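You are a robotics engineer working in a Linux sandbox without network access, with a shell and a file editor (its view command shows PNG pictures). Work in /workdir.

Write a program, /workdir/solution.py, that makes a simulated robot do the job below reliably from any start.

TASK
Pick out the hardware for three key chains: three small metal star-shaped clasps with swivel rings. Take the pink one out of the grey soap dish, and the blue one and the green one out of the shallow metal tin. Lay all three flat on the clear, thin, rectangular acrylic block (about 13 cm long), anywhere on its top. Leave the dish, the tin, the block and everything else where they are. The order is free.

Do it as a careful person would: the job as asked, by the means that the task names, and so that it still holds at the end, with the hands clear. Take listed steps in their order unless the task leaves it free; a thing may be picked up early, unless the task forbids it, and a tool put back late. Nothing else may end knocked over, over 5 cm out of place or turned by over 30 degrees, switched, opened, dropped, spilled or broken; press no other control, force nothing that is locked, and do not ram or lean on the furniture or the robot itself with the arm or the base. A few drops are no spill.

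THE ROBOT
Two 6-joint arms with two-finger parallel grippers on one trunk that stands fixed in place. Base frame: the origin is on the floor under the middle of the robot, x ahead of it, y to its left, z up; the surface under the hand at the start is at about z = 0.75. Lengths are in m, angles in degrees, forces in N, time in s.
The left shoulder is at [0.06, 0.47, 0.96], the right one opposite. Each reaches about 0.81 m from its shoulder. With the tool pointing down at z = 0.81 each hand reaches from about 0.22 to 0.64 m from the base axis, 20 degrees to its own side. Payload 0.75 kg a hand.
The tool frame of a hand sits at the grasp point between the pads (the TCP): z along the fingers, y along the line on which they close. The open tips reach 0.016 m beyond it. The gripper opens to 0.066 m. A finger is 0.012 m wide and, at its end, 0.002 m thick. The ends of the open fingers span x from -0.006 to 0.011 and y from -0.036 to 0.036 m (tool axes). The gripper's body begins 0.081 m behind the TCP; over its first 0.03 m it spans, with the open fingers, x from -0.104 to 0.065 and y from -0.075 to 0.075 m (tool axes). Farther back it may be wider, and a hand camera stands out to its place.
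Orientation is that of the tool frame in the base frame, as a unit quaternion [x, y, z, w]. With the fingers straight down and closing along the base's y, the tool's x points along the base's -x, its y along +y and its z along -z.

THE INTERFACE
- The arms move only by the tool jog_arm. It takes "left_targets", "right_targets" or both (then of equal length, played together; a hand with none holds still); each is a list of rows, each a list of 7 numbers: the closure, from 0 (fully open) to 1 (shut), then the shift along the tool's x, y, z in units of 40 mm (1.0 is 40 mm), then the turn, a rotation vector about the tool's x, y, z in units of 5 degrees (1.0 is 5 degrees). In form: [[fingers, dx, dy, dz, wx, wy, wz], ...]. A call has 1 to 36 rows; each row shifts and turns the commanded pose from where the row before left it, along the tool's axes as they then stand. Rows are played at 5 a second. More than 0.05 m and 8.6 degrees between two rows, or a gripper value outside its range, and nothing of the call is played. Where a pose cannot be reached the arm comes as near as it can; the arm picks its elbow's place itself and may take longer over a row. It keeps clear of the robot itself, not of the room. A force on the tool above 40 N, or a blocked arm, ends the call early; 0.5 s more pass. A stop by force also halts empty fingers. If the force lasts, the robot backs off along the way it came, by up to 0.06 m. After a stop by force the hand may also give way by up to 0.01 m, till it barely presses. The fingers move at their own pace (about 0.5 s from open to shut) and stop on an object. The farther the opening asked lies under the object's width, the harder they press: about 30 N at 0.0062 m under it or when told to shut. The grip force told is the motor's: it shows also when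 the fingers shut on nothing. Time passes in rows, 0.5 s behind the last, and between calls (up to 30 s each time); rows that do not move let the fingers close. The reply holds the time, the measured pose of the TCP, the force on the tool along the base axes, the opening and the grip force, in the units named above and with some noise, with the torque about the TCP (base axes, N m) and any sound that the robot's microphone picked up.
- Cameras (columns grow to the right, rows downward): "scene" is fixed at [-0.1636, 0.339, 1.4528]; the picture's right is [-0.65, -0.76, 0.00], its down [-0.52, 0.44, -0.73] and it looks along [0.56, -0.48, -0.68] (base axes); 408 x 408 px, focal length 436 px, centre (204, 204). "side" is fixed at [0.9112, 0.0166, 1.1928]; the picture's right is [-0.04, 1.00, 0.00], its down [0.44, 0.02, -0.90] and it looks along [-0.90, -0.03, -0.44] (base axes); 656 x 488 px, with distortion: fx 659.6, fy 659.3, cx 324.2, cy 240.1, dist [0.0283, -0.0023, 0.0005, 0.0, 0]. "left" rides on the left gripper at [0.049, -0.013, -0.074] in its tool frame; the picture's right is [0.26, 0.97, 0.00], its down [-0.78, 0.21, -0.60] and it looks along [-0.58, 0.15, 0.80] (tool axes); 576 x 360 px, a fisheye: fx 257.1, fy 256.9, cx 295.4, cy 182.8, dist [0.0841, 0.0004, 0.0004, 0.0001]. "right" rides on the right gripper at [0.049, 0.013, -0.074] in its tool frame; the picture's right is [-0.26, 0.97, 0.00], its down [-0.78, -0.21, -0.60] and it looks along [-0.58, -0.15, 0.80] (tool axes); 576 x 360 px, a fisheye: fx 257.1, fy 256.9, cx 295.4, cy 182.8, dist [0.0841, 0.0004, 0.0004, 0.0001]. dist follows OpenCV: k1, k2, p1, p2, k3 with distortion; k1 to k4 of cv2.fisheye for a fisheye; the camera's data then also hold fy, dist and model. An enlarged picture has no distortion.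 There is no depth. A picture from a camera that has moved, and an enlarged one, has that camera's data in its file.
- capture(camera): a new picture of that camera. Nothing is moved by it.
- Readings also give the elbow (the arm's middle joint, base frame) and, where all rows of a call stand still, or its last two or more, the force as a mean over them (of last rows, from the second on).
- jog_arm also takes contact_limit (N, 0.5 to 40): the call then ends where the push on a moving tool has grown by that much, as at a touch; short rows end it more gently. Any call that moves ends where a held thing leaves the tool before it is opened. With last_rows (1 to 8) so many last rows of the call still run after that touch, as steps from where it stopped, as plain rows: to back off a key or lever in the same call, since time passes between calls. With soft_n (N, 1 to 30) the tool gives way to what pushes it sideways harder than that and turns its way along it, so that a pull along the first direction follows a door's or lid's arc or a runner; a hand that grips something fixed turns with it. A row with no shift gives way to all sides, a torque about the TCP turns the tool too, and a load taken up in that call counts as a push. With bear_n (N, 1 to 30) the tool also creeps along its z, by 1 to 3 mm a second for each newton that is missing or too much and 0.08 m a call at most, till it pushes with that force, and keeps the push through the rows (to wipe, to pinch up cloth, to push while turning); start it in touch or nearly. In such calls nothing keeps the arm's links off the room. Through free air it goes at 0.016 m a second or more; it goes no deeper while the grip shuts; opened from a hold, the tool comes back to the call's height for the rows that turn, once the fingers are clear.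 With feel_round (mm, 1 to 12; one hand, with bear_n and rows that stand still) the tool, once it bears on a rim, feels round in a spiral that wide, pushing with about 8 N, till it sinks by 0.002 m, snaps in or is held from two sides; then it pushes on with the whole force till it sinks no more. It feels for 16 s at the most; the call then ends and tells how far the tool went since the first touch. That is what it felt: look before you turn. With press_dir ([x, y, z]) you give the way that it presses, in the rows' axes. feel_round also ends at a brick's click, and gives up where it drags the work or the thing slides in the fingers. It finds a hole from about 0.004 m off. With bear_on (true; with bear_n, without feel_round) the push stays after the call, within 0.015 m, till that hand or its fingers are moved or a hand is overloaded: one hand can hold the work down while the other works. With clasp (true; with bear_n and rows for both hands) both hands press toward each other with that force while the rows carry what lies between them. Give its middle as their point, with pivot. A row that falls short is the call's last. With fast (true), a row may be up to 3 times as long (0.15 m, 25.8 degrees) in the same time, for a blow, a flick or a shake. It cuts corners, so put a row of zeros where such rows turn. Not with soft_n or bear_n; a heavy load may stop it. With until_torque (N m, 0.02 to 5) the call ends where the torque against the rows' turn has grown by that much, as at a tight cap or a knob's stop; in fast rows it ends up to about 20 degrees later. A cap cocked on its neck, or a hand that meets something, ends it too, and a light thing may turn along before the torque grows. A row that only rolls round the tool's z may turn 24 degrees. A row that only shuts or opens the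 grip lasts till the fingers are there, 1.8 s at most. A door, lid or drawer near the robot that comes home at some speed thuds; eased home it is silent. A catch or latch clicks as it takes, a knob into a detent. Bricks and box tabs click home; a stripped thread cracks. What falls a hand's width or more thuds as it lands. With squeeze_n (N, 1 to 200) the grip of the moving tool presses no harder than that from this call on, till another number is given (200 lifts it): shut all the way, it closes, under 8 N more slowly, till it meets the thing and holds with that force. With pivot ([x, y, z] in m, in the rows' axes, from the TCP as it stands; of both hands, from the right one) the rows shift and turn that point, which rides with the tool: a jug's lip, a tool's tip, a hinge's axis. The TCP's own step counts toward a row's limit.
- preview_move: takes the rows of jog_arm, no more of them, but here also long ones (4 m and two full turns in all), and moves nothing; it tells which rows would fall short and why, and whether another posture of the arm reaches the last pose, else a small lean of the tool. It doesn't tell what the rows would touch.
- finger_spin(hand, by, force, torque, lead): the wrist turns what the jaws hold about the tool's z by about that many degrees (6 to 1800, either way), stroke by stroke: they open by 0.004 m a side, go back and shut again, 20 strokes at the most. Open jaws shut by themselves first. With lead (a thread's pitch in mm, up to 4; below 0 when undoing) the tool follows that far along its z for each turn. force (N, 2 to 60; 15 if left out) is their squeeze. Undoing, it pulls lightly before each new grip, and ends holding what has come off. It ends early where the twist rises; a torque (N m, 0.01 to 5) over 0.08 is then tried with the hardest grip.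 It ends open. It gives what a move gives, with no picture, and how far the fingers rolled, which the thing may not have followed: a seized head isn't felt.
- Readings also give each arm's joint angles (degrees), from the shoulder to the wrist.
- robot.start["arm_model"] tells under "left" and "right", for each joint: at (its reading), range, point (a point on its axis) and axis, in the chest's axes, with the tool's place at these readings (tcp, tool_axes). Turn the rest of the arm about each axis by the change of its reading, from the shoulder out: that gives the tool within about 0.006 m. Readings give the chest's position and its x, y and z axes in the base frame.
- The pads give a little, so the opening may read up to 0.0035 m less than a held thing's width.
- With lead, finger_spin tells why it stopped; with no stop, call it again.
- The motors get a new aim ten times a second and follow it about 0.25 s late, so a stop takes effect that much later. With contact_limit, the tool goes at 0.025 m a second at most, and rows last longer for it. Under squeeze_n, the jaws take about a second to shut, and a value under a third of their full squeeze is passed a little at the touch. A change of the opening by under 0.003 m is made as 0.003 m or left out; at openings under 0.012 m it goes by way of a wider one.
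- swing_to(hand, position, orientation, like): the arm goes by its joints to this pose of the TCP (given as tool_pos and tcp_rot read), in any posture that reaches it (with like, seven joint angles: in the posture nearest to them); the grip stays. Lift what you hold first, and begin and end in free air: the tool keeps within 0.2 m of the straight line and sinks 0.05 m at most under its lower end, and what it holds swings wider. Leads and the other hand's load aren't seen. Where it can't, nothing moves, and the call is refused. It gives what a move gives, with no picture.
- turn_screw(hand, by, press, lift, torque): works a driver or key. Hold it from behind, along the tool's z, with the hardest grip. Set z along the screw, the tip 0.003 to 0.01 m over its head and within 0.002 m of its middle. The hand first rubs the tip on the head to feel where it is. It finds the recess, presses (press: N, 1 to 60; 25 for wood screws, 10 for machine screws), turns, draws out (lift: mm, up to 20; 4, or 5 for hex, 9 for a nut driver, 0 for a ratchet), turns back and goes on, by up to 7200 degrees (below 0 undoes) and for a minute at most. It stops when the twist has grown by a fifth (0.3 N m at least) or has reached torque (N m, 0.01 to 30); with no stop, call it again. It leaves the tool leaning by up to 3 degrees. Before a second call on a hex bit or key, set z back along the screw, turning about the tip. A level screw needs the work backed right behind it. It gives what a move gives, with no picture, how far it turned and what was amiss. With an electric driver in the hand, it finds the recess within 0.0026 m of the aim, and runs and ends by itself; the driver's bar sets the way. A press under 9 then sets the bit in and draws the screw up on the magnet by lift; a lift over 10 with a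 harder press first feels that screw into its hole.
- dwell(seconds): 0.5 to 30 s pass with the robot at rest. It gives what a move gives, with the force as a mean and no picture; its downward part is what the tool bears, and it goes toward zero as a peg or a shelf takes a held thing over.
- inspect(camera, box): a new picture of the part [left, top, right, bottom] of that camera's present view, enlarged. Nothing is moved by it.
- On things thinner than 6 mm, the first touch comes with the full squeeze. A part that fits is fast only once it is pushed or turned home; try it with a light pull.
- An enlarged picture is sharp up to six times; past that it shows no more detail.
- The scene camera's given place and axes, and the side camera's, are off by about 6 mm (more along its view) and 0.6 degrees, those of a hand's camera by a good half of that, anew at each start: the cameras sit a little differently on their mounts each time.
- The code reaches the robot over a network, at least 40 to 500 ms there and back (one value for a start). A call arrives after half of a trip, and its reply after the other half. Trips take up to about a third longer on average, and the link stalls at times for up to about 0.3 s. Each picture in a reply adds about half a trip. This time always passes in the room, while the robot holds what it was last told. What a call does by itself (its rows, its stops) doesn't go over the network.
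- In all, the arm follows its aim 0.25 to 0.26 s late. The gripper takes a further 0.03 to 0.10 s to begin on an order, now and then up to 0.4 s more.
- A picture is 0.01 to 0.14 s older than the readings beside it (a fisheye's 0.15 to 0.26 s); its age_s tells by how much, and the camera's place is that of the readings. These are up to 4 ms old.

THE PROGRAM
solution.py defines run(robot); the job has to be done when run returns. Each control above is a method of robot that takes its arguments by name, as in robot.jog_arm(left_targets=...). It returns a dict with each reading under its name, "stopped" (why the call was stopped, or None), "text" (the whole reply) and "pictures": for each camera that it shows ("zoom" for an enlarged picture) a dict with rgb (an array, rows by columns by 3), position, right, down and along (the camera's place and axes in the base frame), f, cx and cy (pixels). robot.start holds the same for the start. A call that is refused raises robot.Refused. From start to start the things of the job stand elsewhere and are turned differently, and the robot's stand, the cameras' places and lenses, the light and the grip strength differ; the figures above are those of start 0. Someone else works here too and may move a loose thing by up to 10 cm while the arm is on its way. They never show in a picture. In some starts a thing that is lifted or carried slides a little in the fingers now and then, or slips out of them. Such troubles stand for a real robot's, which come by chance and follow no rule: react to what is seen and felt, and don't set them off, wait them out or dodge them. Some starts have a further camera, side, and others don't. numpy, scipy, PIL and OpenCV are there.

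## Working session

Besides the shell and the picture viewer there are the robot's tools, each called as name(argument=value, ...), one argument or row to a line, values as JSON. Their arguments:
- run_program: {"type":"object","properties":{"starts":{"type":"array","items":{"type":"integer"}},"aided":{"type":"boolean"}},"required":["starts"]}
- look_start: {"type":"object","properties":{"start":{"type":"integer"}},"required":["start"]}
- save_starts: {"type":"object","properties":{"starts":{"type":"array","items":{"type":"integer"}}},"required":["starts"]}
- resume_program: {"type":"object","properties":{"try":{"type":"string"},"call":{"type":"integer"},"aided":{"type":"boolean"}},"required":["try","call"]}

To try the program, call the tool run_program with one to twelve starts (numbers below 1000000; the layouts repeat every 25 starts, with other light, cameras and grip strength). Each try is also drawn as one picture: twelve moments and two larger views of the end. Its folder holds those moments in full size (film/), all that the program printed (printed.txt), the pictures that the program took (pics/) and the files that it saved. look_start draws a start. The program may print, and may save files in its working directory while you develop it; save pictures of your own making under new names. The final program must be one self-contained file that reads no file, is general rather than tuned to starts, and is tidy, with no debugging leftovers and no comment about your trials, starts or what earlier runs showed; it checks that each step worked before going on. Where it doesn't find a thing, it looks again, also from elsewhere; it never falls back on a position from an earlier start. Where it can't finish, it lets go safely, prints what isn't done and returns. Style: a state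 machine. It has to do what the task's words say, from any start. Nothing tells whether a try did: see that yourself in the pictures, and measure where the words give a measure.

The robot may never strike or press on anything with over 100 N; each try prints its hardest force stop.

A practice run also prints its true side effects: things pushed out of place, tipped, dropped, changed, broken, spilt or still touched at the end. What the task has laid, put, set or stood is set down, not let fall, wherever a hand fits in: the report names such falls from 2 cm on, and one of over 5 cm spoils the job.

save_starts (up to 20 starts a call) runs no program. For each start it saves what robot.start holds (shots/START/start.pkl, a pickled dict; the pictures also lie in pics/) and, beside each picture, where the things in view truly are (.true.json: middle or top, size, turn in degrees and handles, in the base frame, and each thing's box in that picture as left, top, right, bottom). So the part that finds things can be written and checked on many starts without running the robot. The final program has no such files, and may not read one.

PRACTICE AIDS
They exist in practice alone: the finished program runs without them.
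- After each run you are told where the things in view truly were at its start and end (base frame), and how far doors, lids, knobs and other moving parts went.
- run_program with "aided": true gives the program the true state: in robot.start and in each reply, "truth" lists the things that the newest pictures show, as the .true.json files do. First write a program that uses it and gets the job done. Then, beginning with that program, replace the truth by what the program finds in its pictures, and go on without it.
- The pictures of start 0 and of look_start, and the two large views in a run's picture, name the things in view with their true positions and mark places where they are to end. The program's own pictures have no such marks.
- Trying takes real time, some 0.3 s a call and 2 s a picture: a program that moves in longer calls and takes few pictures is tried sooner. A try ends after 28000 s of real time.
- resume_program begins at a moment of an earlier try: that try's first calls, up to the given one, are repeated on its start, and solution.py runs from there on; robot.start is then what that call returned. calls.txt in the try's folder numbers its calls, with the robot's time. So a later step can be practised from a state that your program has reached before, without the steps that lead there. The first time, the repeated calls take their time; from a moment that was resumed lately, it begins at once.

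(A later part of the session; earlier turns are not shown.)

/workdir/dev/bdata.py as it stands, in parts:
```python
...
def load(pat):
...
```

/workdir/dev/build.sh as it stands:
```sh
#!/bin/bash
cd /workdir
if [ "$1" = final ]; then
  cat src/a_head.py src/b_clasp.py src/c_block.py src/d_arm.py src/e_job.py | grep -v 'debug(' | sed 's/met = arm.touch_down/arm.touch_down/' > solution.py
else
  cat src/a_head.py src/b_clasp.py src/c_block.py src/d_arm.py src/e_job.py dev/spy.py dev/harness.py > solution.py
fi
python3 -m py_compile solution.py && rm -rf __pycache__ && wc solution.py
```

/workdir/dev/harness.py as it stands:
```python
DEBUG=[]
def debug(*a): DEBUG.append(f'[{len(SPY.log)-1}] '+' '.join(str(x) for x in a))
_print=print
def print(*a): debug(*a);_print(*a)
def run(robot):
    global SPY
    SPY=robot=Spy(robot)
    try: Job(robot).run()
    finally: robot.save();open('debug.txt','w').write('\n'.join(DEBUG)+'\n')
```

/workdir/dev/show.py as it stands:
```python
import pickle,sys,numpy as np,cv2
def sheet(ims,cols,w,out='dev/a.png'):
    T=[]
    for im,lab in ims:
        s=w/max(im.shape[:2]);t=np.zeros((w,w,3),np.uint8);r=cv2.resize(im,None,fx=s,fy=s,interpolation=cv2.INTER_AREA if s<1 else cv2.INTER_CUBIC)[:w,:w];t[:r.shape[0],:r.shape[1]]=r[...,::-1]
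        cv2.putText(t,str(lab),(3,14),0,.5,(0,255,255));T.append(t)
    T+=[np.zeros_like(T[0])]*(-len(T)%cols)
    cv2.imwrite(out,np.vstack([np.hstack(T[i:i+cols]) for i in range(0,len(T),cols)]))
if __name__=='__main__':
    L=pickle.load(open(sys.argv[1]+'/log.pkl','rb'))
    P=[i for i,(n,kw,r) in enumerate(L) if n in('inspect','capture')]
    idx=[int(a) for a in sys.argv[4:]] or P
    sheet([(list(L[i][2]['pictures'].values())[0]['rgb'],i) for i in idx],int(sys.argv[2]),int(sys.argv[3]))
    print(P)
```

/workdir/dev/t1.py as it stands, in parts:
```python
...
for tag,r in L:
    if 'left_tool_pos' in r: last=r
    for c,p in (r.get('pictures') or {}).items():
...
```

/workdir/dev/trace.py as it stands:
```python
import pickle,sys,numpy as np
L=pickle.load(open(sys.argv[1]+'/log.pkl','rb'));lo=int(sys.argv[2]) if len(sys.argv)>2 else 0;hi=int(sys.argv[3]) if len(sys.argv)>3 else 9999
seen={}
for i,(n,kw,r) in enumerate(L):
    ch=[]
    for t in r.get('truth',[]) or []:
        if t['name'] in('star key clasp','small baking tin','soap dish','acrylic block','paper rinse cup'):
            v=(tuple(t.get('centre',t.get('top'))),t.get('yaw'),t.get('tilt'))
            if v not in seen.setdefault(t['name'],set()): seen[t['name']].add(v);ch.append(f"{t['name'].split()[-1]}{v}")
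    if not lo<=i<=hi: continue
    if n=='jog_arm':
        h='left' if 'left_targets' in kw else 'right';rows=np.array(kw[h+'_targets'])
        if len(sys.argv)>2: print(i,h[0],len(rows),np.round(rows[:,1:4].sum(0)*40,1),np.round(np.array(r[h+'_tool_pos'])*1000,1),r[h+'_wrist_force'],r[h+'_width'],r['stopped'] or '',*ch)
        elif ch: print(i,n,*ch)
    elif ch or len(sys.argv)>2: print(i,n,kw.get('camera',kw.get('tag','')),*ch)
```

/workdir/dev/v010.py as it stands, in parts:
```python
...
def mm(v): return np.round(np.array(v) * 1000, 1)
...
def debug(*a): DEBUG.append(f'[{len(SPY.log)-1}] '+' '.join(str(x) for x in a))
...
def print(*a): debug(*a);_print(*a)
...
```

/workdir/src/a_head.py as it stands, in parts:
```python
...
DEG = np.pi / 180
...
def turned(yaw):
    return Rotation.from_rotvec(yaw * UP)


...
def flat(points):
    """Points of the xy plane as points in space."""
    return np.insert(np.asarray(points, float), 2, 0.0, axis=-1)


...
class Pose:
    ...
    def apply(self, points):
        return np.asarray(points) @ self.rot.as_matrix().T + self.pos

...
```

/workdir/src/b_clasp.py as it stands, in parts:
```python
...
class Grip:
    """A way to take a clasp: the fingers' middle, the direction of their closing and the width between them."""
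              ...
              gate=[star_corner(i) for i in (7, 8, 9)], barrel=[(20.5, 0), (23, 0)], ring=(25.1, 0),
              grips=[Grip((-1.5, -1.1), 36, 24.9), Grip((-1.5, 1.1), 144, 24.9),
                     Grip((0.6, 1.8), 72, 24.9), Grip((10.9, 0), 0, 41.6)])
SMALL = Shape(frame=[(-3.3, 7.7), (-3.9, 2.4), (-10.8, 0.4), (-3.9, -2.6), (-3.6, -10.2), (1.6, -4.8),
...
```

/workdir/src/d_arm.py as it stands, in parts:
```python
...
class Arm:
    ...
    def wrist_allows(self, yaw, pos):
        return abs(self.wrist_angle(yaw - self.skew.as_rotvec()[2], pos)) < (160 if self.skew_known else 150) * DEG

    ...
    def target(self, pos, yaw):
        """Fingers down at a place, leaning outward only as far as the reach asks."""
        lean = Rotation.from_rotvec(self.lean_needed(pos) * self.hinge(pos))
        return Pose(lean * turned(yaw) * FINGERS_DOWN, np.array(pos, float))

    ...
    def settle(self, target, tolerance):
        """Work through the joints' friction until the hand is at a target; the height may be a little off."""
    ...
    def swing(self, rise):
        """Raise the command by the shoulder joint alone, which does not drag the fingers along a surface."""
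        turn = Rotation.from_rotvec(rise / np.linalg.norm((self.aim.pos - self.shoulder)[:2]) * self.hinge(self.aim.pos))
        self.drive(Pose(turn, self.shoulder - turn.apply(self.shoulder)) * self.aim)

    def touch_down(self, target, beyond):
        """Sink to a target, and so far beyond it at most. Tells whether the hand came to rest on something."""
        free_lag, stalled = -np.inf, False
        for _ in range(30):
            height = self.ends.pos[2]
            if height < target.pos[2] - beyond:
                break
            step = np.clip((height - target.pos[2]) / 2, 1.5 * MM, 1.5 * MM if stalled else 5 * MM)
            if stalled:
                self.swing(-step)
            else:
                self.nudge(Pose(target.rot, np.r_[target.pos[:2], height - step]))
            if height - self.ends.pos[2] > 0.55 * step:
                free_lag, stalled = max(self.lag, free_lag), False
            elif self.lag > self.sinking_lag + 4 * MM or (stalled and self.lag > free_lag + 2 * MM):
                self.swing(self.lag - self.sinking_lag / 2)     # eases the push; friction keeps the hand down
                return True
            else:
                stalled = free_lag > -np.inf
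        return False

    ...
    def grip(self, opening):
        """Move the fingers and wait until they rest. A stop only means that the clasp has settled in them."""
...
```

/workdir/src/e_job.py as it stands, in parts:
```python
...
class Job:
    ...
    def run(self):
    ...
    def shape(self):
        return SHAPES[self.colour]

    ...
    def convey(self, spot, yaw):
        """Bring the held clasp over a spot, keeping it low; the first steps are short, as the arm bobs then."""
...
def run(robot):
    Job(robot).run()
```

run_program(
  starts=[5,6,9,27],
  aided=true,
)

```text
start 5: the program ran to its end; ended at 331 s after 252 calls; force stops 0; side effects: none; picture: runs/012_start5/film.png
truly, at the start (base frame, m): star key clasp middle [0.288, -0.169, 0.761], turned -95.0 degrees; acrylic block top [0.238, -0.034, 0.759], turned 92.0 degrees; star key clasp middle [0.321, 0.196, 0.756], turned -90.0 degrees; star key clasp middle [0.32, 0.246, 0.756], turned -90.0 degrees; bottle cap middle [0.512, 0.146, 0.841], turned -43.0 degrees; paper cup middle [0.502, 0.218, 0.806], turned -90.0 degrees; green swivel ring middle [0.333, 0.223, 0.756], turned to 0.0 degrees (shut 0.0, open 360.0); green clasp gate middle [0.313, 0.237, 0.756], turned to -0.0 degrees (shut 0.0, open 28.0); blue swivel ring middle [0.327, 0.208, 0.756], turned to -0.0 degrees (shut 0.0, open 360.0); small baking tin middle [0.32, 0.22, 0.757], turned -90.0 degrees; blue clasp gate middle [0.315, 0.201, 0.756], turned to -0.0 degrees (shut 0.0, open 28.0); paint bottle middle [0.512, 0.146, 0.796], turned -43.0 degrees; thick paintbrush middle [0.431, 0.017, 0.845], turned 124.0 degrees; thin paintbrush middle [0.435, 0.044, 0.826], turned 154.0 degrees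; jewellery pliers middle [0.471, 0.124, 0.754], turned -90.0 degrees; crumpled tissue middle [0.443, 0.111, 0.757]
truly, at the end (base frame, m): star key clasp middle [0.238, -0.064, 0.761], turned -80.0 degrees; acrylic block top [0.242, -0.039, 0.759], turned 92.0 degrees; star key clasp middle [0.236, -0.035, 0.761], turned -163.0 degrees; star key clasp middle [0.235, 0.004, 0.761], turned -75.0 degrees; unpainted bear middle [0.271, 0.46, 0.754], turned -75.0 degrees; unpainted heart middle [0.334, 0.5, 0.754], turned -80.0 degrees; unpainted bear middle [0.251, 0.53, 0.754], turned -110.0 degrees; small baking tin middle [0.336, 0.21, 0.757], turned -90.0 degrees; unpainted heart middle [0.349, 0.566, 0.754], turned -125.0 degrees; soap dish middle [0.291, -0.168, 0.762], turned 0.0 degrees; silicone clay shaper middle [0.46, 0.505, 0.753], turned 7.0 degrees; ink pad lid middle [0.518, -0.34, 0.763], turned to -0.0 degrees (shut 0.0, open 170.0); varnish brush middle [0.49, 0.46, 0.754], turned -10.0 degrees; paper cup middle [0.502, 0.218, 0.806], turned -90.0 degrees; ink pad middle [0.52, -0.34, 0.755], turned -82.0 degrees; kraft backing card middle [0.5, -0.49, 0.75], turned -85.0 degrees
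truly, parts that move: green swivel ring turns from 0 (shut) to 360 (open) degrees: 0 at the start, -0.3 to 0 on the way, -0.3 at the end; green clasp gate turns from 0 (shut) to 28 (open) degrees: -0 at the start, -0 to -0 on the way, -0 at the end; blue swivel ring turns from 0 (shut) to 360 (open) degrees: -0 at the start, -0 to -0 on the way, 0 at the end; blue clasp gate turns from 0 (shut) to 28 (open) degrees: -0 at the start, -0 to 3 on the way, -0 at the end; pink swivel ring turns from 0 (shut) to 360 (open) degrees: 2.8 at the start, 2.8 to 2.8 on the way, 2.8 at the end; pliers handle turns from 0 (shut) to 34 (open) degrees: -0 at the start, -0 to -0 on the way, -0 at the end; case snap tab turns from 0 (shut) to 25 (open) degrees: -0 at the start, -0 to -0 on the way, -0 at the end; yellow swivel ring turns from -100 (shut) to 100 (open) degrees: -0 at the start, -0 to -0 on the way, -0 at the end
All three clasps lie on the block.

start 6: the program ran to its end; ended at 321 s after 260 calls; force stops 0; side effects: none; picture: runs/012_start6/film.png
truly, at the start (base frame, m): star key clasp middle [0.338, -0.219, 0.761], turned -95.0 degrees; acrylic block top [0.298, -0.006, 0.759], turned 79.0 degrees; star key clasp middle [0.371, 0.146, 0.756], turned -90.0 degrees; star key clasp middle [0.37, 0.196, 0.756], turned -90.0 degrees; green swivel ring middle [0.383, 0.173, 0.756], turned to 0.0 degrees (shut 0.0, open 360.0); thick paintbrush middle [0.481, -0.033, 0.845], turned 124.0 degrees; blue swivel ring middle [0.377, 0.158, 0.756], turned to -0.0 degrees (shut 0.0, open 360.0); small baking tin middle [0.37, 0.17, 0.757], turned -90.0 degrees; medium paintbrush middle [0.487, -0.018, 0.832], turned 127.0 degrees; bottle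 cap middle [0.562, 0.096, 0.841], turned -43.0 degrees; paper cup middle [0.552, 0.168, 0.806], turned -90.0 degrees; thin paintbrush middle [0.485, -0.007, 0.826], turned 154.0 degrees; clay cat charm middle [0.41, -0.14, 0.757], turned -90.0 degrees; pink clasp gate middle [0.33, -0.226, 0.762], turned to -0.0 degrees (shut 0.0, open 28.0); soap dish middle [0.34, -0.22, 0.762], turned 0.0 degrees; yellow swivel ring middle [0.405, -0.117, 0.752], turned to -0.0 degrees (shut -100.0, open 100.0)
truly, at the end (base frame, m): star key clasp middle [0.284, -0.044, 0.761], turned 17.0 degrees; acrylic block top [0.296, -0.006, 0.759], turned 81.0 degrees; star key clasp middle [0.291, -0.001, 0.761], turned -144.0 degrees; star key clasp middle [0.301, 0.036, 0.761], turned -84.0 degrees; unpainted bear middle [0.321, 0.41, 0.754], turned -75.0 degrees; unpainted bear middle [0.301, 0.48, 0.754], turned -110.0 degrees; unpainted heart middle [0.384, 0.45, 0.754], turned -80.0 degrees; unpainted heart middle [0.399, 0.515, 0.754], turned -125.0 degrees; soap dish middle [0.342, -0.215, 0.762], turned 0.0 degrees; acrylic clay roller middle [0.36, 0.593, 0.762], turned -87.0 degrees; silicone clay shaper middle [0.51, 0.455, 0.753], turned 7.0 degrees; small baking tin middle [0.367, 0.169, 0.757], turned -90.0 degrees; varnish brush middle [0.54, 0.41, 0.754], turned -10.0 degrees; ink pad lid middle [0.568, -0.39, 0.763], turned to -0.0 degrees (shut 0.0, open 170.0); clay cat charm middle [0.41, -0.14, 0.757], turned -90.0 degrees; ink pad middle [0.57, -0.39, 0.755], turned -82.0 degrees
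truly, parts that move: green swivel ring turns from 0 (shut) to 360 (open) degrees: 0 at the start, 0 to 0 on the way, 0 at the end; blue swivel ring turns from 0 (shut) to 360 (open) degrees: -0 at the start, -0 to 0.2 on the way, 0.2 at the end; pink clasp gate turns from 0 (shut) to 28 (open) degrees: -0 at the start, -0 to 0.4 on the way, -0 at the end; yellow swivel ring turns from -100 (shut) to 100 (open) degrees: -0 at the start, -0 to -0 on the way, -0 at the end; pink swivel ring turns from 0 (shut) to 360 (open) degrees: 2.8 at the start, 2.8 to 3.3 on the way, 3.3 at the end; green clasp gate turns from 0 (shut) to 28 (open) degrees: -0 at the start, -0 to -0 on the way, -0 at the end; blue clasp gate turns from 0 (shut) to 28 (open) degrees: -0 at the start, -0 to 3.1 on the way, -0 at the end; pliers handle turns from 0 (shut) to 34 (open) degrees: -0 at the start, -0 to -0 on the way, -0 at the end
search, blue clasp: the clasp is not where it was
lift, pink clasp: the right arm was stopped: stopped in row 1 (right hand): the held thing left the tool; the commanded pose is now the measured one
All three clasps lie on the block.

start 9: the program ran to its end; ended at 323 s after 248 calls; force stops 0; side effects: none; picture: runs/012_start9/film.png
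truly, at the start (base frame, m): star key clasp middle [0.338, -0.219, 0.761], turned -95.0 degrees; acrylic block top [0.286, -0.017, 0.759], turned 86.0 degrees; star key clasp middle [0.371, 0.146, 0.756], turned -90.0 degrees; star key clasp middle [0.37, 0.196, 0.756], turned -90.0 degrees; blue swivel ring middle [0.377, 0.158, 0.756], turned to -0.0 degrees (shut 0.0, open 360.0); green swivel ring middle [0.383, 0.173, 0.756], turned to 0.0 degrees (shut 0.0, open 360.0); blue clasp gate middle [0.365, 0.151, 0.756], turned to -0.0 degrees (shut 0.0, open 28.0); green clasp gate middle [0.363, 0.187, 0.756], turned to -0.0 degrees (shut 0.0, open 28.0); small baking tin middle [0.37, 0.17, 0.757], turned -90.0 degrees; bottle cap middle [0.562, 0.096, 0.841], turned -43.0 degrees; thick paintbrush middle [0.481, -0.033, 0.845], turned 124.0 degrees; paper cup middle [0.552, 0.168, 0.806], turned -90.0 degrees; thin paintbrush middle [0.485, -0.007, 0.826], turned 154.0 degrees; medium paintbrush middle [0.487, -0.018, 0.832], turned 127.0 degrees; paper rinse cup middle [0.469, -0.009, 0.806], turned -90.0 degrees; crumpled tissue middle [0.493, 0.061, 0.757]
truly, at the end (base frame, m): star key clasp middle [0.276, -0.057, 0.761], turned 13.0 degrees; acrylic block top [0.285, -0.014, 0.759], turned 86.0 degrees; star key clasp middle [0.278, -0.017, 0.761], turned -167.0 degrees; star key clasp middle [0.287, 0.022, 0.761], turned -90.0 degrees; unpainted bear middle [0.321, 0.41, 0.754], turned -75.0 degrees; unpainted bear middle [0.301, 0.48, 0.754], turned -110.0 degrees; unpainted heart middle [0.384, 0.45, 0.754], turned -80.0 degrees; soap dish middle [0.341, -0.219, 0.762], turned 0.0 degrees; unpainted heart middle [0.399, 0.515, 0.754], turned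 -125.0 degrees; acrylic clay roller middle [0.36, 0.593, 0.762], turned -87.0 degrees; silicone clay shaper middle [0.51, 0.455, 0.753], turned 7.0 degrees; small baking tin middle [0.377, 0.16, 0.757], turned -90.0 degrees; varnish brush middle [0.54, 0.41, 0.754], turned -10.0 degrees; clay cat charm middle [0.41, -0.14, 0.757], turned -90.0 degrees; ink pad lid middle [0.568, -0.39, 0.763], turned to -0.0 degrees (shut 0.0, open 170.0); ink pad middle [0.57, -0.39, 0.755], turned -82.0 degrees
truly, parts that move: blue swivel ring turns from 0 (shut) to 360 (open) degrees: -0 at the start, -0 to 0.2 on the way, 0.2 at the end; green swivel ring turns from 0 (shut) to 360 (open) degrees: 0 at the start, 0 to 0 on the way, 0 at the end; blue clasp gate turns from 0 (shut) to 28 (open) degrees: -0 at the start, -0 to 2.9 on the way, -0 at the end; green clasp gate turns from 0 (shut) to 28 (open) degrees: -0 at the start, -0 to -0 on the way, -0 at the end; yellow swivel ring turns from -100 (shut) to 100 (open) degrees: -0 at the start, -0 to -0 on the way, -0 at the end; pink clasp gate turns from 0 (shut) to 28 (open) degrees: -0 at the start, -0 to -0 on the way, -0 at the end; pink swivel ring turns from 0 (shut) to 360 (open) degrees: 2.8 at the start, 2.7 to 2.8 on the way, 2.7 at the end; pliers handle turns from 0 (shut) to 34 (open) degrees: -0 at the start, -0 to -0 on the way, -0 at the end
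search, blue clasp: the clasp is not where it was
All three clasps lie on the block.

start 27: the program ran to its end; ended at 339 s after 290 calls; force stops 0; side effects: none; picture: runs/012_start27/film.png
truly, at the start (base frame, m): star key clasp middle [0.338, -0.219, 0.761], turned -95.0 degrees; acrylic block top [0.295, -0.004, 0.759], turned 11.0 degrees; star key clasp middle [0.371, 0.146, 0.756], turned -90.0 degrees; star key clasp middle [0.37, 0.196, 0.756], turned -90.0 degrees; green swivel ring middle [0.383, 0.173, 0.756], turned to 0.0 degrees (shut 0.0, open 360.0); blue swivel ring middle [0.377, 0.158, 0.756], turned to -0.0 degrees (shut 0.0, open 360.0); small baking tin middle [0.37, 0.17, 0.757], turned -90.0 degrees; thick paintbrush middle [0.481, -0.033, 0.845], turned 124.0 degrees; acrylic block middle [0.295, -0.004, 0.754], turned 11.0 degrees; bottle cap middle [0.562, 0.096, 0.841], turned -43.0 degrees; medium paintbrush middle [0.487, -0.017, 0.832], turned 127.0 degrees; paper cup middle [0.552, 0.168, 0.806], turned -90.0 degrees; thin paintbrush middle [0.485, -0.006, 0.826], turned 154.0 degrees; bear key charm middle [0.396, -0.067, 0.754], turned -90.0 degrees; paper rinse cup middle [0.469, -0.008, 0.806], turned -90.0 degrees; yellow swivel ring middle [0.405, -0.117, 0.752], turned to -0.0 degrees (shut -100.0, open 100.0)
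truly, at the end (base frame, m): star key clasp middle [0.329, 0.011, 0.761], turned -118.0 degrees; acrylic block top [0.298, -0.006, 0.759], turned 11.0 degrees; star key clasp middle [0.307, -0.006, 0.761], turned -48.0 degrees; star key clasp middle [0.266, -0.005, 0.761], turned -68.0 degrees; unpainted bear middle [0.321, 0.41, 0.754], turned -75.0 degrees; unpainted bear middle [0.301, 0.48, 0.754], turned -110.0 degrees; unpainted heart middle [0.384, 0.45, 0.754], turned -80.0 degrees; soap dish middle [0.339, -0.219, 0.762], turned 0.0 degrees; unpainted heart middle [0.399, 0.516, 0.754], turned -125.0 degrees; acrylic clay roller middle [0.36, 0.593, 0.762], turned -87.0 degrees; small baking tin middle [0.365, 0.168, 0.757], turned -90.0 degrees; silicone clay shaper middle [0.51, 0.455, 0.753], turned 7.0 degrees; varnish brush middle [0.54, 0.41, 0.754], turned -10.0 degrees; clay cat charm middle [0.41, -0.14, 0.757], turned -90.0 degrees; ink pad lid middle [0.568, -0.39, 0.763], turned to -0.0 degrees (shut 0.0, open 170.0); ink pad middle [0.57, -0.39, 0.755], turned -82.0 degrees
truly, parts that move: green swivel ring turns from 0 (shut) to 360 (open) degrees: 0 at the start, 0 to 0.3 on the way, 0.3 at the end; blue swivel ring turns from 0 (shut) to 360 (open) degrees: -0 at the start, -0 to -0 on the way, -0 at the end; yellow swivel ring turns from -100 (shut) to 100 (open) degrees: -0 at the start, -0 to -0 on the way, -0 at the end; pink swivel ring turns from 0 (shut) to 360 (open) degrees: 2.8 at the start, 2.8 to 2.8 on the way, 2.8 at the end; pink clasp gate turns from 0 (shut) to 28 (open) degrees: -0 at the start, -0 to -0 on the way, -0 at the end; green clasp gate turns from 0 (shut) to 28 (open) degrees: -0 at the start, -0 to -0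 on the way, -0 at the end; blue clasp gate turns from 0 (shut) to 28 (open) degrees: -0 at the start, -0 to 18.3 on the way, -0 at the end; pliers handle turns from 0 (shut) to 34 (open) degrees: -0 at the start, -0 to -0 on the way, -0 at the end
carry, green clasp: the left arm was stopped: stopped in row 2 (left hand): the held thing left the tool; the commanded pose is now the measured one
All three clasps lie on the block.
```

```bash
cd /workdir; python3 dev/summ.py 'runs/012*'
```

```text
012_start27 291 zmax 0.797 F 31 block 4/0 tin 5/0 dish 1/0 | b:19.2,-1.4,0 g:26.2,-1.7,1 g:17.5,-7.6,-18 p:25.4,-0.2,-1 | b:5.1/100. g:4.6/8.4 p:1.4/4.1
      [114] carry, green clasp: the left arm was stopped: stopped in row 2 (left hand): the held thing left the tool; the commanded pose is now the measured
012_start5 253 zmax 0.799 F 28 block 6/0 tin 19/0 dish 2/0 | b:19.4,0.6,5 g:17.6,-7.7,-19 p:25.3,0.1,-2 | b:6.6/100. g:5.6/9.9 p:6.4/6.4
012_start6 261 zmax 0.796 F 27 block 2/2 tin 3/0 dish 5/0 | b:19.4,-2.1,1 g:17.6,-9.3,-22 p:25.6,0.9,1 | b:6.5/100. g:2.2/4.5 p:6.7/11.6
      [17] search, blue clasp: the clasp is not where it was
      [194] lift, pink clasp: the right arm was stopped: stopped in row 1 (right hand): the held thing left the tool; the commanded pose is now the measured
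012_start9 249 zmax 0.799 F 27 block 3/0 tin 12/0 dish 1/0 | b:19.1,1.4,6 g:25.2,-0.,-1 p:25.6,-0.1,0 | b:5.5/100. g:5.0/9.4 p:5.2/7.3
      [19] search, blue clasp: the clasp is not where it was
```

```bash
cd /workdir; grep -h "grip green\|grip blue" runs/012*/debug.txt; python3 - <<'E'
import re,subprocess
for r in ['012_start5','012_start6','012_start9']:
    D=open(f'runs/{r}/debug.txt').read()
    for i in re.findall(r'\[(\d+)\] grip green',D)[-1:]:
        i=int(i);print(r,i);print(subprocess.run(f'python3 dev/trace.py runs/{r} {i-6} {i+4} | cut -c1-200',shell=True,capture_output=True,text=True).stdout)
E
```

```text
[45] grip blue skew [-0.9 -3.  -2.4] yaw -106 miss [-0.8  2.2  0.2] True
[104] grip green skew [-0.5 -3.  -2.1] yaw -114 miss [-0.8  0.3 -1.6] True
[145] grip green skew [-0.8 -2.9 -2.6] yaw -69 miss [ 1.6  0.1 -1.9] True
[162] grip green skew [-0.8 -2.9 -2.6] yaw -69 miss [-1. -0. -2.] True
[46] grip blue skew [-2.4 -0.7 -6.4] yaw -107 miss [ 1.4 -2.8  0.2] True
[111] grip green skew [-1.8 -0.7 -6. ] yaw -124 miss [-0.5  1.1 -1.7] True
[57] grip blue skew [ 2.9 -2.6 -1.7] yaw 94 miss [-0.3 -0.   0.1] True
[115] grip green skew [ 3.7 -2.5 -1.1] yaw -114 miss [-1.2  1.1 -1.2] True
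[59] grip blue skew [ 0.2  0.2 -3.1] yaw -163 miss [-0.2  0.9  0.6] True
[124] grip green skew [ 0.2 -0.2 -2.8] yaw -114 miss [-0.4  0.4 -1.4] True
012_start5 111
105 l 1 [0.7 0.8 2.3] [318.3 278.5 773.2] [-4.9, 2.9, 5.5] 0.0363 
106 l 1 [1.  1.7 1.4] [318.7 280.3 771.1] [-8.4, 6.2, 5.9] 0.0363 
107 l 1 [-0.8  2.2  1.4] [320.6 278.9 770.4] [-9.3, 6.3, 10.4] 0.0367  clasp((0.324, 0.274, 0.756), -99.0, 0) tin((0.327, 0.217, 0.757), -90.0, 0)
108 l 1 [ 0.1 -0.9  1.5] [321.8 277.9 770.3] [-5.5, 3.2, 13.6] 0.037  clasp((0.325, 0.273, 0.756), -99.0, 0) tin((0.328, 0.216, 0.757), -90.0, 0)
109 l 1 [ 0.1 -0.9  1.5] [322.  277.7 770.3] [-9.8, 7.5, 14.2] 0.0367  clasp((0.326, 0.272, 0.756), -99.0, 0)
110 l 1 [-0.2  1.6 -3. ] [322.1 277.6 770.3] [1.1, -0.4, 11.7] 0.037 
111 inspect left
112 l 5 [0. 0. 0.] [322.8 277.  770.4] [-5.0, 3.8, 6.9] 0.0176  clasp((0.32, 0.269, 0.756), -80.0, 0) tin((0.336, 0.21, 0.757), -90.0, 0)
113 l 5 [0. 0. 0.] [323.  276.9 770.4] [-5.4, 3.7, 7.9] 0.0176 
114 l 1 [ -1.4  11.2 -21.8] [327.8 272.9 781.5] [5.3, -5.6, -6.8] 0.0176  clasp((0.325, 0.265, 0.767), -80.0, 2)
115 inspect left clasp((0.326, 0.265, 0.768), -80.0, 2)

012_start6 115
109 l 1 [-0.1 -0.2  2.2] [369.7 193.  775.9] [2.1, -1.4, 5.6] 0.036 
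110 l 1 [ 0.2 -1.8  1.5] [368.4 194.2 773.9] [3.1, -1.4, 6.2] 0.036 
111 l 1 [-0.4 -0.1  1.5] [367.8 194.8 772.5] [-3.9, 3.7, 4.6] 0.036 
112 l 1 [-0.7  0.7  1.5] [367.8 194.7 772.4] [-9.9, 9.0, 9.0] 0.0358 
113 l 1 [ 0.3 -0.6  1.5] [367.9 194.6 772.3] [-6.4, 7.4, 12.7] 0.0357 
114 l 1 [-1.1  2.1 -5.1] [367.7 194.5 772.5] [-5.9, 6.3, 5.0] 0.036 
115 inspect left
116 l 5 [0. 0. 0.] [367.8 193.8 772.3] [1.4, 0.5, 6.1] 0.0176  clasp((0.367, 0.188, 0.756), -68.0, 0) tin((0.367, 0.169, 0.757), -90.0, 0)
117 l 5 [0. 0. 0.] [367.8 193.7 772.3] [0.6, 1.5, 5.6] 0.0174 
118 l 1 [ -4.5   8.2 -21.2] [369.3 191.7 777.1] [7.0, -5.5, -8.2] 0.0176  clasp((0.368, 0.186, 0.76), -68.0, 1)
119 inspect left clasp((0.368, 0.185, 0.761), -68.0, 1)

012_start9 124
118 l 1 [-2.   2.2  1.4] [370.4 190.4 771. ] [-3.7, 3.7, 5.4] 0.0364 
119 l 1 [-1.3 -0.2  1.5] [369.3 189.7 769.7] [-5.2, 5.7, 8.2] 0.0364  tin((0.372, 0.165, 0.757), -90.0, 0)
120 l 1 [-0.2  0.6  1.5] [369.5 188.3 769.8] [-8.3, 8.5, 9.0] 0.036  clasp((0.372, 0.191, 0.756), -90.0, 0) tin((0.372, 0.164, 0.757), -90.0, 0)
121 l 1 [ 0.3 -0.6  1.5] [369.7 188.  769.7] [-8.6, 8.7, 8.8] 0.036 
122 l 1 [ 0.3 -0.6  1.5] [369.8 187.8 769.7] [-5.5, 7.2, 11.4] 0.036  clasp((0.373, 0.19, 0.756), -90.0, 0)
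123 l 1 [-1.1  2.7 -6.3] [369.8 187.2 769.8] [-5.8, 7.4, 5.4] 0.0364  tin((0.373, 0.163, 0.757), -90.0, 0)
124 inspect left
125 l 5 [0. 0. 0.] [369.9 186.5 769.8] [-2.1, 3.7, 5.4] 0.0252  clasp((0.373, 0.189, 0.756), -89.0, 0) tin((0.377, 0.16, 0.757), -90.0, 0)
126 l 5 [0. 0. 0.] [370.  186.3 769.8] [-3.4, 3.8, 4.9] 0.0252  clasp((0.373, 0.188, 0.756), -89.0, 0)
127 l 1 [ -3.4   8.5 -21.3] [372.  183.9 776.3] [-0.5, -0.2, -9.4] 0.0252  clasp((0.375, 0.186, 0.762), -89.0, 1)
128 inspect left clasp((0.375, 0.186, 0.763), -89.0, 1)
```

```bash
cd /workdir; cat > dev/pairs.py <<'E'
import sys,pickle
sys.path.insert(0,'dev')
from show import sheet
ims=[]
for a in sys.argv[3:]:
    r,*idx=a.split(':');L=pickle.load(open(f'runs/{r}/log.pkl','rb'))
    for i in idx: ims.append((list(L[int(i)][2]['pictures'].values())[0]['rgb'],f'{r} {i}'))
sheet(ims,int(sys.argv[1]),int(sys.argv[2]))
E
python3 dev/pairs.py 4 400 012_start5:111:115 012_start6:115:119 012_start9:124:128 011_start5:109:113
```

```text
(no output)
```

View /workdir/dev/a.png

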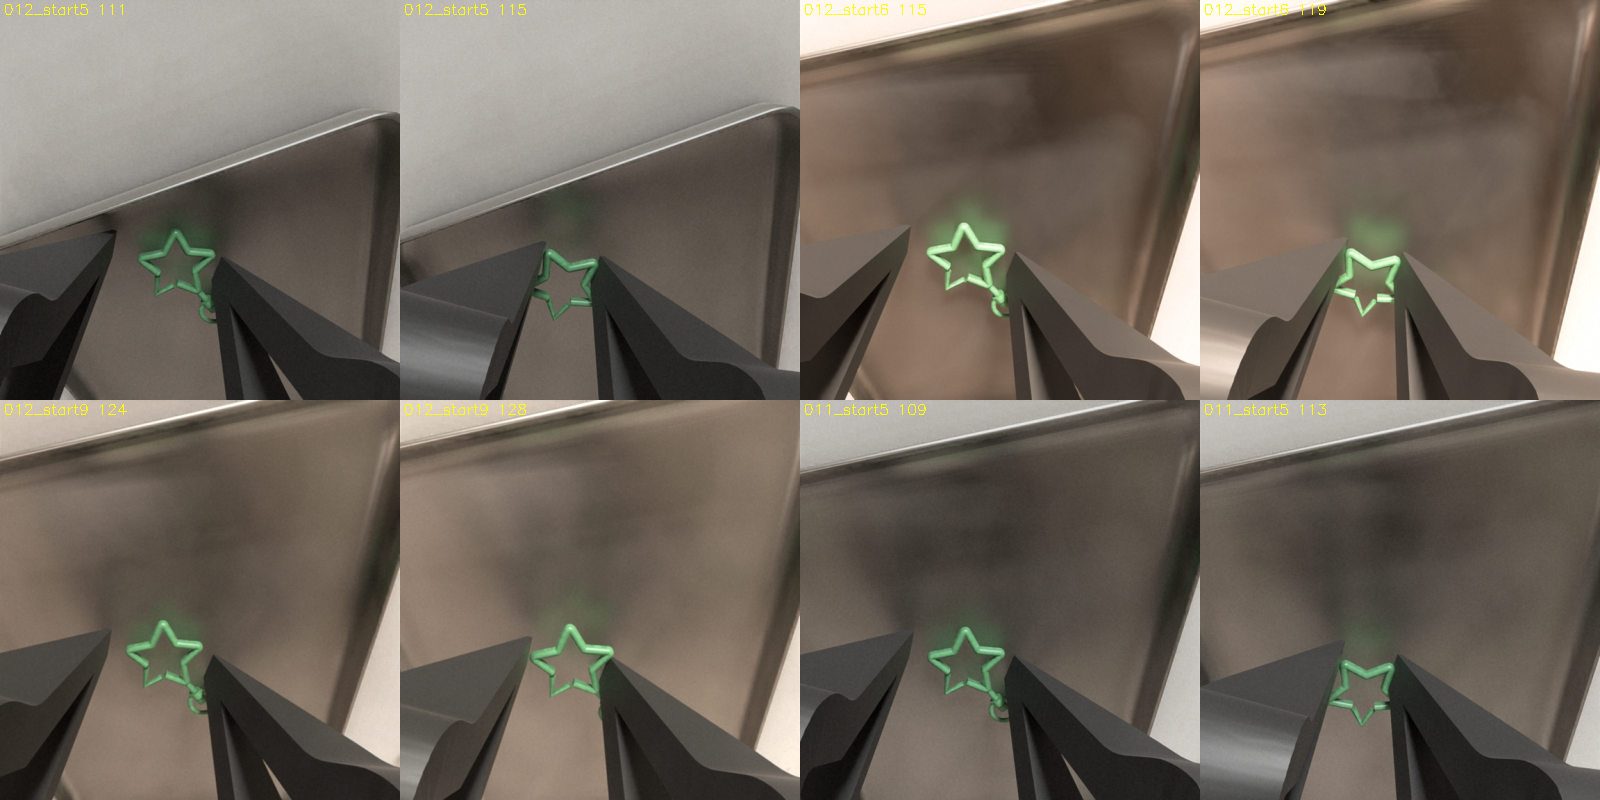

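```bash
cd /workdir; cat runs/012_start27/debug.txt | cut -c1-150; python3 dev/trace.py runs/012_start27 | cut -c1-160 | sed -n 2,200p | awk '$1>100' | head -80
```

```text
[4] fingers left [-2.8  1.5  2.3] 0.82 0
[6] fingers right [-0.1 -0.2 -0.6] 0.9 0
[8] pick blue [361.2 157. ] 60  [0.33 0.58 0.53] -> 0
[22]   wide [301.    5.1 759. ] 9 [  0.  65. 134.  91.]
[45] grip blue skew [-0.9 -3.  -2.4] yaw -106 miss [-0.8  2.2  0.2] True
[49]   held 0.0192 0.96 [-1.4  0.3 -0. ] [2. 0.] 0
[59]   hover [  0.  60.  17. 153.] [-1.6 -2.3] 0 []
[59]   held 0.0154 0.84 [-5.7 -0.9  2.3] [ 2. -1.] -10
[59]   place [ 2.8 -2.9] yaw -80 lean 0 shift 2.5
[75]   wide [302.1   4.3 759. ] 9 [  0.  67. 133.  77.]
[76]   laid blue 0.98 [ 8.9 -2.6] edge 5.6 clear 100.0
[78] pick green [375.6 199.4] -61  [0.31 0.43 0.52 0.47] -> 0
[80]   wide [302.1   4.3 759. ] 9 [  0.  66. 112.  80.]
[81]   laid blue 0.98 [ 8.8 -2.5] edge 5.5 clear 100.0
[104] grip green skew [-0.5 -3.  -2.1] yaw -114 miss [-0.8  0.3 -1.6] True
[108]   held 0.0262 0.84 [-1.7 -0.5 -1.5] [1. 1.] 1
[114] carry, green clasp: the left arm was stopped: stopped in row 2 (left hand): the held thing left the tool; the commanded pose is now the measured
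[119] pick green [348.9 145.8] -15  [0.32 0.42 0.45 0.39] -> 0
[121]   wide [302.8   6.4 759. ] 9 [  0.  64. 132.  75.]
[122]   laid blue 0.98 [ 9.4 -2.8] edge 5.8 clear 100.0
[145] grip green skew [-0.8 -2.9 -2.6] yaw -69 miss [ 1.6  0.1 -1.9] True
[162] grip green skew [-0.8 -2.9 -2.6] yaw -69 miss [-1. -0. -2.] True
[166]   held 0.0175 0.74 [-7.6 -1.6 -2.1] [ 0. -1.] -18
[177]   hover [  0.  60. 101. 144.] [-1.6 -2.3] 0 [[-1.8, -1.6]]
[177]   held 0.0175 0.8 [-8.2 -1.7 -1.2] [ 1. -1.] -18
[177]   place [-29.4   5.8] yaw -110 lean 0 shift 4.6
[193]   wide [304.2   4.3 759. ] 9 [  0.  61. 134.  91.]
[194]   laid blue 0.98 [ 8.8 -2.4] edge 5.4 clear 100.0
[194]   laid green 0.97 [-30.3   5.8] edge 5.2 clear 8.8
[199] pick pink [ 346.7 -233.9] -59  [0.54 0.72 0.83 1.41] -> 0
[213]   wide [302.5 -11.4 759. ] 12 [  0.  58. 114.  84.]
[214]   laid blue 0.98 [ 8.7 -2.8] edge 5.8 clear 100.0
[214]   laid green 0.98 [-30.    6.1] edge 4.8 clear 8.6
[237] grip pink skew [ 3.  -0.9 -5.9] yaw -118 miss [-2.   0.2 -1. ] True
[253] grip pink skew [ 3.  -0.9 -5.9] yaw -118 miss [-0.6 -0.  -0.7] True
[257]   held 0.0254 0.87 [-0.2 -0.3 -1.7] [2. 1.] -1
[271]   hover [ 0. 48. 39. 39.] [-2.  -0.4] 1 [[-1.7, 0.5], [-3.3, 0.5]]
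[271]   held 0.0248 0.86 [-3.5 -0.1 -1.9] [1. 0.] -9
[271]   place [35.8  8.9] yaw -150 lean 0 shift 3.2
[288]   wide [305.3 -13.2 759. ] 9 [  0.  52. 112.  71.]
[289]   laid blue 0.98 [ 8.9 -2.1] edge 5.1 clear 100.0
[289]   laid green 0.98 [-29.9   6.4] edge 4.6 clear 8.4
[289]   laid pink 0.97 [33.9 11. ] edge 1.4 clear 4.1
[290] All three clasps lie on the block.
101 jog_arm clasp((0.372, 0.194, 0.756), -90.0, 0) tin((0.371, 0.168, 0.757), -90.0, 0)
105 jog_arm clasp((0.371, 0.194, 0.756), -91.0, 0) tin((0.367, 0.17, 0.757), -90.0, 0)
107 jog_arm clasp((0.374, 0.191, 0.763), -91.0, 1)
109 jog_arm clasp((0.373, 0.191, 0.782), -91.0, 1)
110 jog_arm clasp((0.373, 0.191, 0.783), -91.0, 1)
111 jog_arm clasp((0.373, 0.185, 0.791), -94.0, 0)
112 jog_arm clasp((0.366, 0.168, 0.791), -100.0, 0)
113 jog_arm clasp((0.353, 0.148, 0.783), -100.0, 1)
114 jog_arm clasp((0.343, 0.139, 0.756), -45.0, 0)
143 jog_arm clasp((0.343, 0.14, 0.756), -45.0, 0)
146 jog_arm clasp((0.343, 0.14, 0.756), -44.0, 0)
159 jog_arm clasp((0.344, 0.139, 0.756), -44.0, 0) tin((0.368, 0.169, 0.757), -90.0, 0)
163 jog_arm clasp((0.346, 0.133, 0.756), -27.0, 0) tin((0.365, 0.168, 0.757), -90.0, 0)
165 jog_arm clasp((0.348, 0.131, 0.763), -27.0, 1)
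167 jog_arm clasp((0.346, 0.133, 0.781), -27.0, 1)
168 jog_arm clasp((0.346, 0.133, 0.782), -27.0, 1)
169 jog_arm clasp((0.346, 0.125, 0.789), -29.0, 1)
170 jog_arm clasp((0.338, 0.105, 0.795), -34.0, 1)
171 jog_arm clasp((0.322, 0.087, 0.783), -41.0, 0)
172 jog_arm clasp((0.307, 0.063, 0.784), -49.0, 0)
173 jog_arm clasp((0.289, 0.032, 0.784), -57.0, 0)
174 jog_arm clasp((0.268, 0.0, 0.784), -68.0, 1)
175 jog_arm clasp((0.268, -0.001, 0.78), -68.0, 1)
178 jog_arm clasp((0.264, -0.003, 0.776), -68.0, 1)
179 jog_arm clasp((0.265, -0.005, 0.772), -68.0, 1)
180 jog_arm clasp((0.265, -0.006, 0.769), -67.0, 1)
181 jog_arm clasp((0.266, -0.005, 0.765), -67.0, 1)
182 jog_arm clasp((0.264, -0.004, 0.762), -67.0, 1)
183 jog_arm clasp((0.264, -0.004, 0.761), -67.0, 1)
186 jog_arm clasp((0.264, -0.004, 0.761), -68.0, 1)
187 jog_arm block((0.297, -0.005, 0.759), 11.0, None) clasp((0.305, -0.005, 0.761), -48.0, 0) clasp((0.265, -0.004, 0.761), -68.0, 0) block((0.297, -0.005, 0.75
233 jog_arm clasp((0.339, -0.219, 0.761), -95.0, 1)
254 jog_arm clasp((0.338, -0.218, 0.761), -94.0, 0) dish((0.339, -0.219, 0.762), 0.0, 0)
255 jog_arm clasp((0.337, -0.219, 0.761), -94.0, 0)
256 jog_arm clasp((0.34, -0.217, 0.769), -94.0, 1)
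257 inspect right clasp((0.34, -0.217, 0.77), -94.0, 1)
258 jog_arm clasp((0.339, -0.218, 0.789), -94.0, 1)
259 jog_arm clasp((0.339, -0.217, 0.79), -94.0, 1)
260 jog_arm clasp((0.342, -0.208, 0.797), -85.0, 2)
261 jog_arm clasp((0.34, -0.194, 0.795), -60.0, 1)
262 jog_arm clasp((0.339, -0.177, 0.789), -28.0, 1)
263 jog_arm clasp((0.338, -0.153, 0.79), 4.0, 1)
264 jog_arm clasp((0.337, -0.125, 0.789), 43.0, 1)
265 jog_arm clasp((0.334, -0.093, 0.79), 87.0, 1)
266 jog_arm clasp((0.332, -0.061, 0.79), 135.0, 1)
267 jog_arm clasp((0.33, -0.027, 0.789), -174.0, 1)
268 jog_arm clasp((0.33, 0.01, 0.79), -118.0, 1)
269 jog_arm clasp((0.33, 0.011, 0.784), -118.0, 1)
270 jog_arm clasp((0.33, 0.011, 0.783), -118.0, 1)
272 jog_arm clasp((0.331, 0.013, 0.78), -117.0, 1)
273 jog_arm clasp((0.33, 0.012, 0.775), -117.0, 1)
274 jog_arm clasp((0.329, 0.013, 0.771), -117.0, 1)
275 jog_arm clasp((0.328, 0.013, 0.767), -117.0, 1)
276 jog_arm clasp((0.328, 0.013, 0.765), -117.0, 1)
277 jog_arm clasp((0.328, 0.012, 0.762), -117.0, 1)
278 jog_arm clasp((0.328, 0.012, 0.761), -117.0, 1)
279 jog_arm clasp((0.305, -0.004, 0.761), -48.0, 0)
280 jog_arm block((0.297, -0.004, 0.759), 11.0, None) clasp((0.306, -0.004, 0.761), -48.0, 0) clasp((0.266, -0.003, 0.761), -68.0, 0) block((0.297, -0.004, 0.75
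282 jog_arm clasp((0.329, 0.011, 0.761), -117.0, 0) block((0.298, -0.006, 0.759), 11.0, None) clasp((0.307, -0.005, 0.761), -48.0, 0) clasp((0.267, -0.005, 0.76
284 jog_arm clasp((0.329, 0.011, 0.761), -118.0, 0) clasp((0.307, -0.006, 0.761), -48.0, 0) clasp((0.266, -0.005, 0.761), -68.0, 0)
```

```bash
cd /workdir; python3 - <<'E'
p='src/d_arm.py';s=open(p).read()
s=s.replace("                self.swing(self.lag - self.sinking_lag / 2)     # eases the push; friction keeps the hand down\n","")
open(p,'w').write(s)
p='src/b_clasp.py';s=open(p).read()
s=s.replace('''[Grip((-1.5, -1.1), 36, 24.9), Grip((-1.5, 1.1), 144, 24.9),
                     Grip((0.6, 1.8), 72, 24.9),''','''[Grip((-0.8, -2.1), 36, 24.9), Grip((-0.8, 2.1), 144, 24.9),
                     Grip((1.7, 1.4), 72, 24.9),''')
open(p,'w').write(s)
p='dev/build.sh';s=open(p).read()
s=s.replace("dev/harness.py >","dev/harness.py $2 >")
open(p,'w').write(s)
E
cat > dev/scr.py <<'E'

FORCE=True;COUNT=dict(blue=3,green=4,pink=3)
_Job=Job
class Job(_Job):
    def __init__(s,robot):
        super().__init__(robot);s.todo=dict(COUNT);s.rng=np.random.default_rng(int(abs(robot.start['left_tool_pos'][0])*1e4)+SEED);s.box={};s.n=0
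    def choose(s):
        for t in SPY.truth or []:
            if t['name'] in('small baking tin','soap dish'): s.box[t['name']]=t
        return super().choose()
    def pick_grip(s,view):
        super().pick_grip(view)
        for t in SPY.truth or []:
            if t['name'] in('small baking tin','soap dish'): s.box[t['name']]=t
        if FORCE and s.colour!='pink' and s.todo[s.colour]>0 and s.tries[s.colour]<=1:
            s.grasp=s.shape.grips[s.todo[s.colour]%len(s.shape.grips)];debug('forced',s.shape.grips.index(s.grasp))
    def lift(s):
        nxt=super().lift()
        if s.todo[s.colour]<=0: return nxt
        s.todo[s.colour]-=1;s.tries[s.colour]=0;arm=s.arm
        t=s.box['soap dish' if s.colour=='pink' else 'small baking tin']
        half=np.array(t['size'][:2])/2-(0.022 if s.colour=='pink' or not FORCE else 0.035)
        spot=np.array(t['centre'])+turned(t['yaw']*DEG).apply(flat(s.rng.uniform(-1,1,2)*half))
        for _ in range(50):
            yaw=s.rng.uniform(-np.pi,np.pi)
            if arm.wrist_allows(yaw,spot): break
        s.convey(spot,yaw)
        arm.settle(arm.target(np.r_[spot[:2],s.origin.pos[2]+0.02],yaw),0.005)
        s.clasps[s.colour],s.held=arm.ends*s.held,None
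        arm.grip(arm.width+0.01)
        debug('scrambled',s.colour,mm(spot))
        s.attempts=[]
        return s.choose
SEED=0
E
dev/build.sh dev dev/scr.py
```

```text
 1106  6047 52587 solution.py
```

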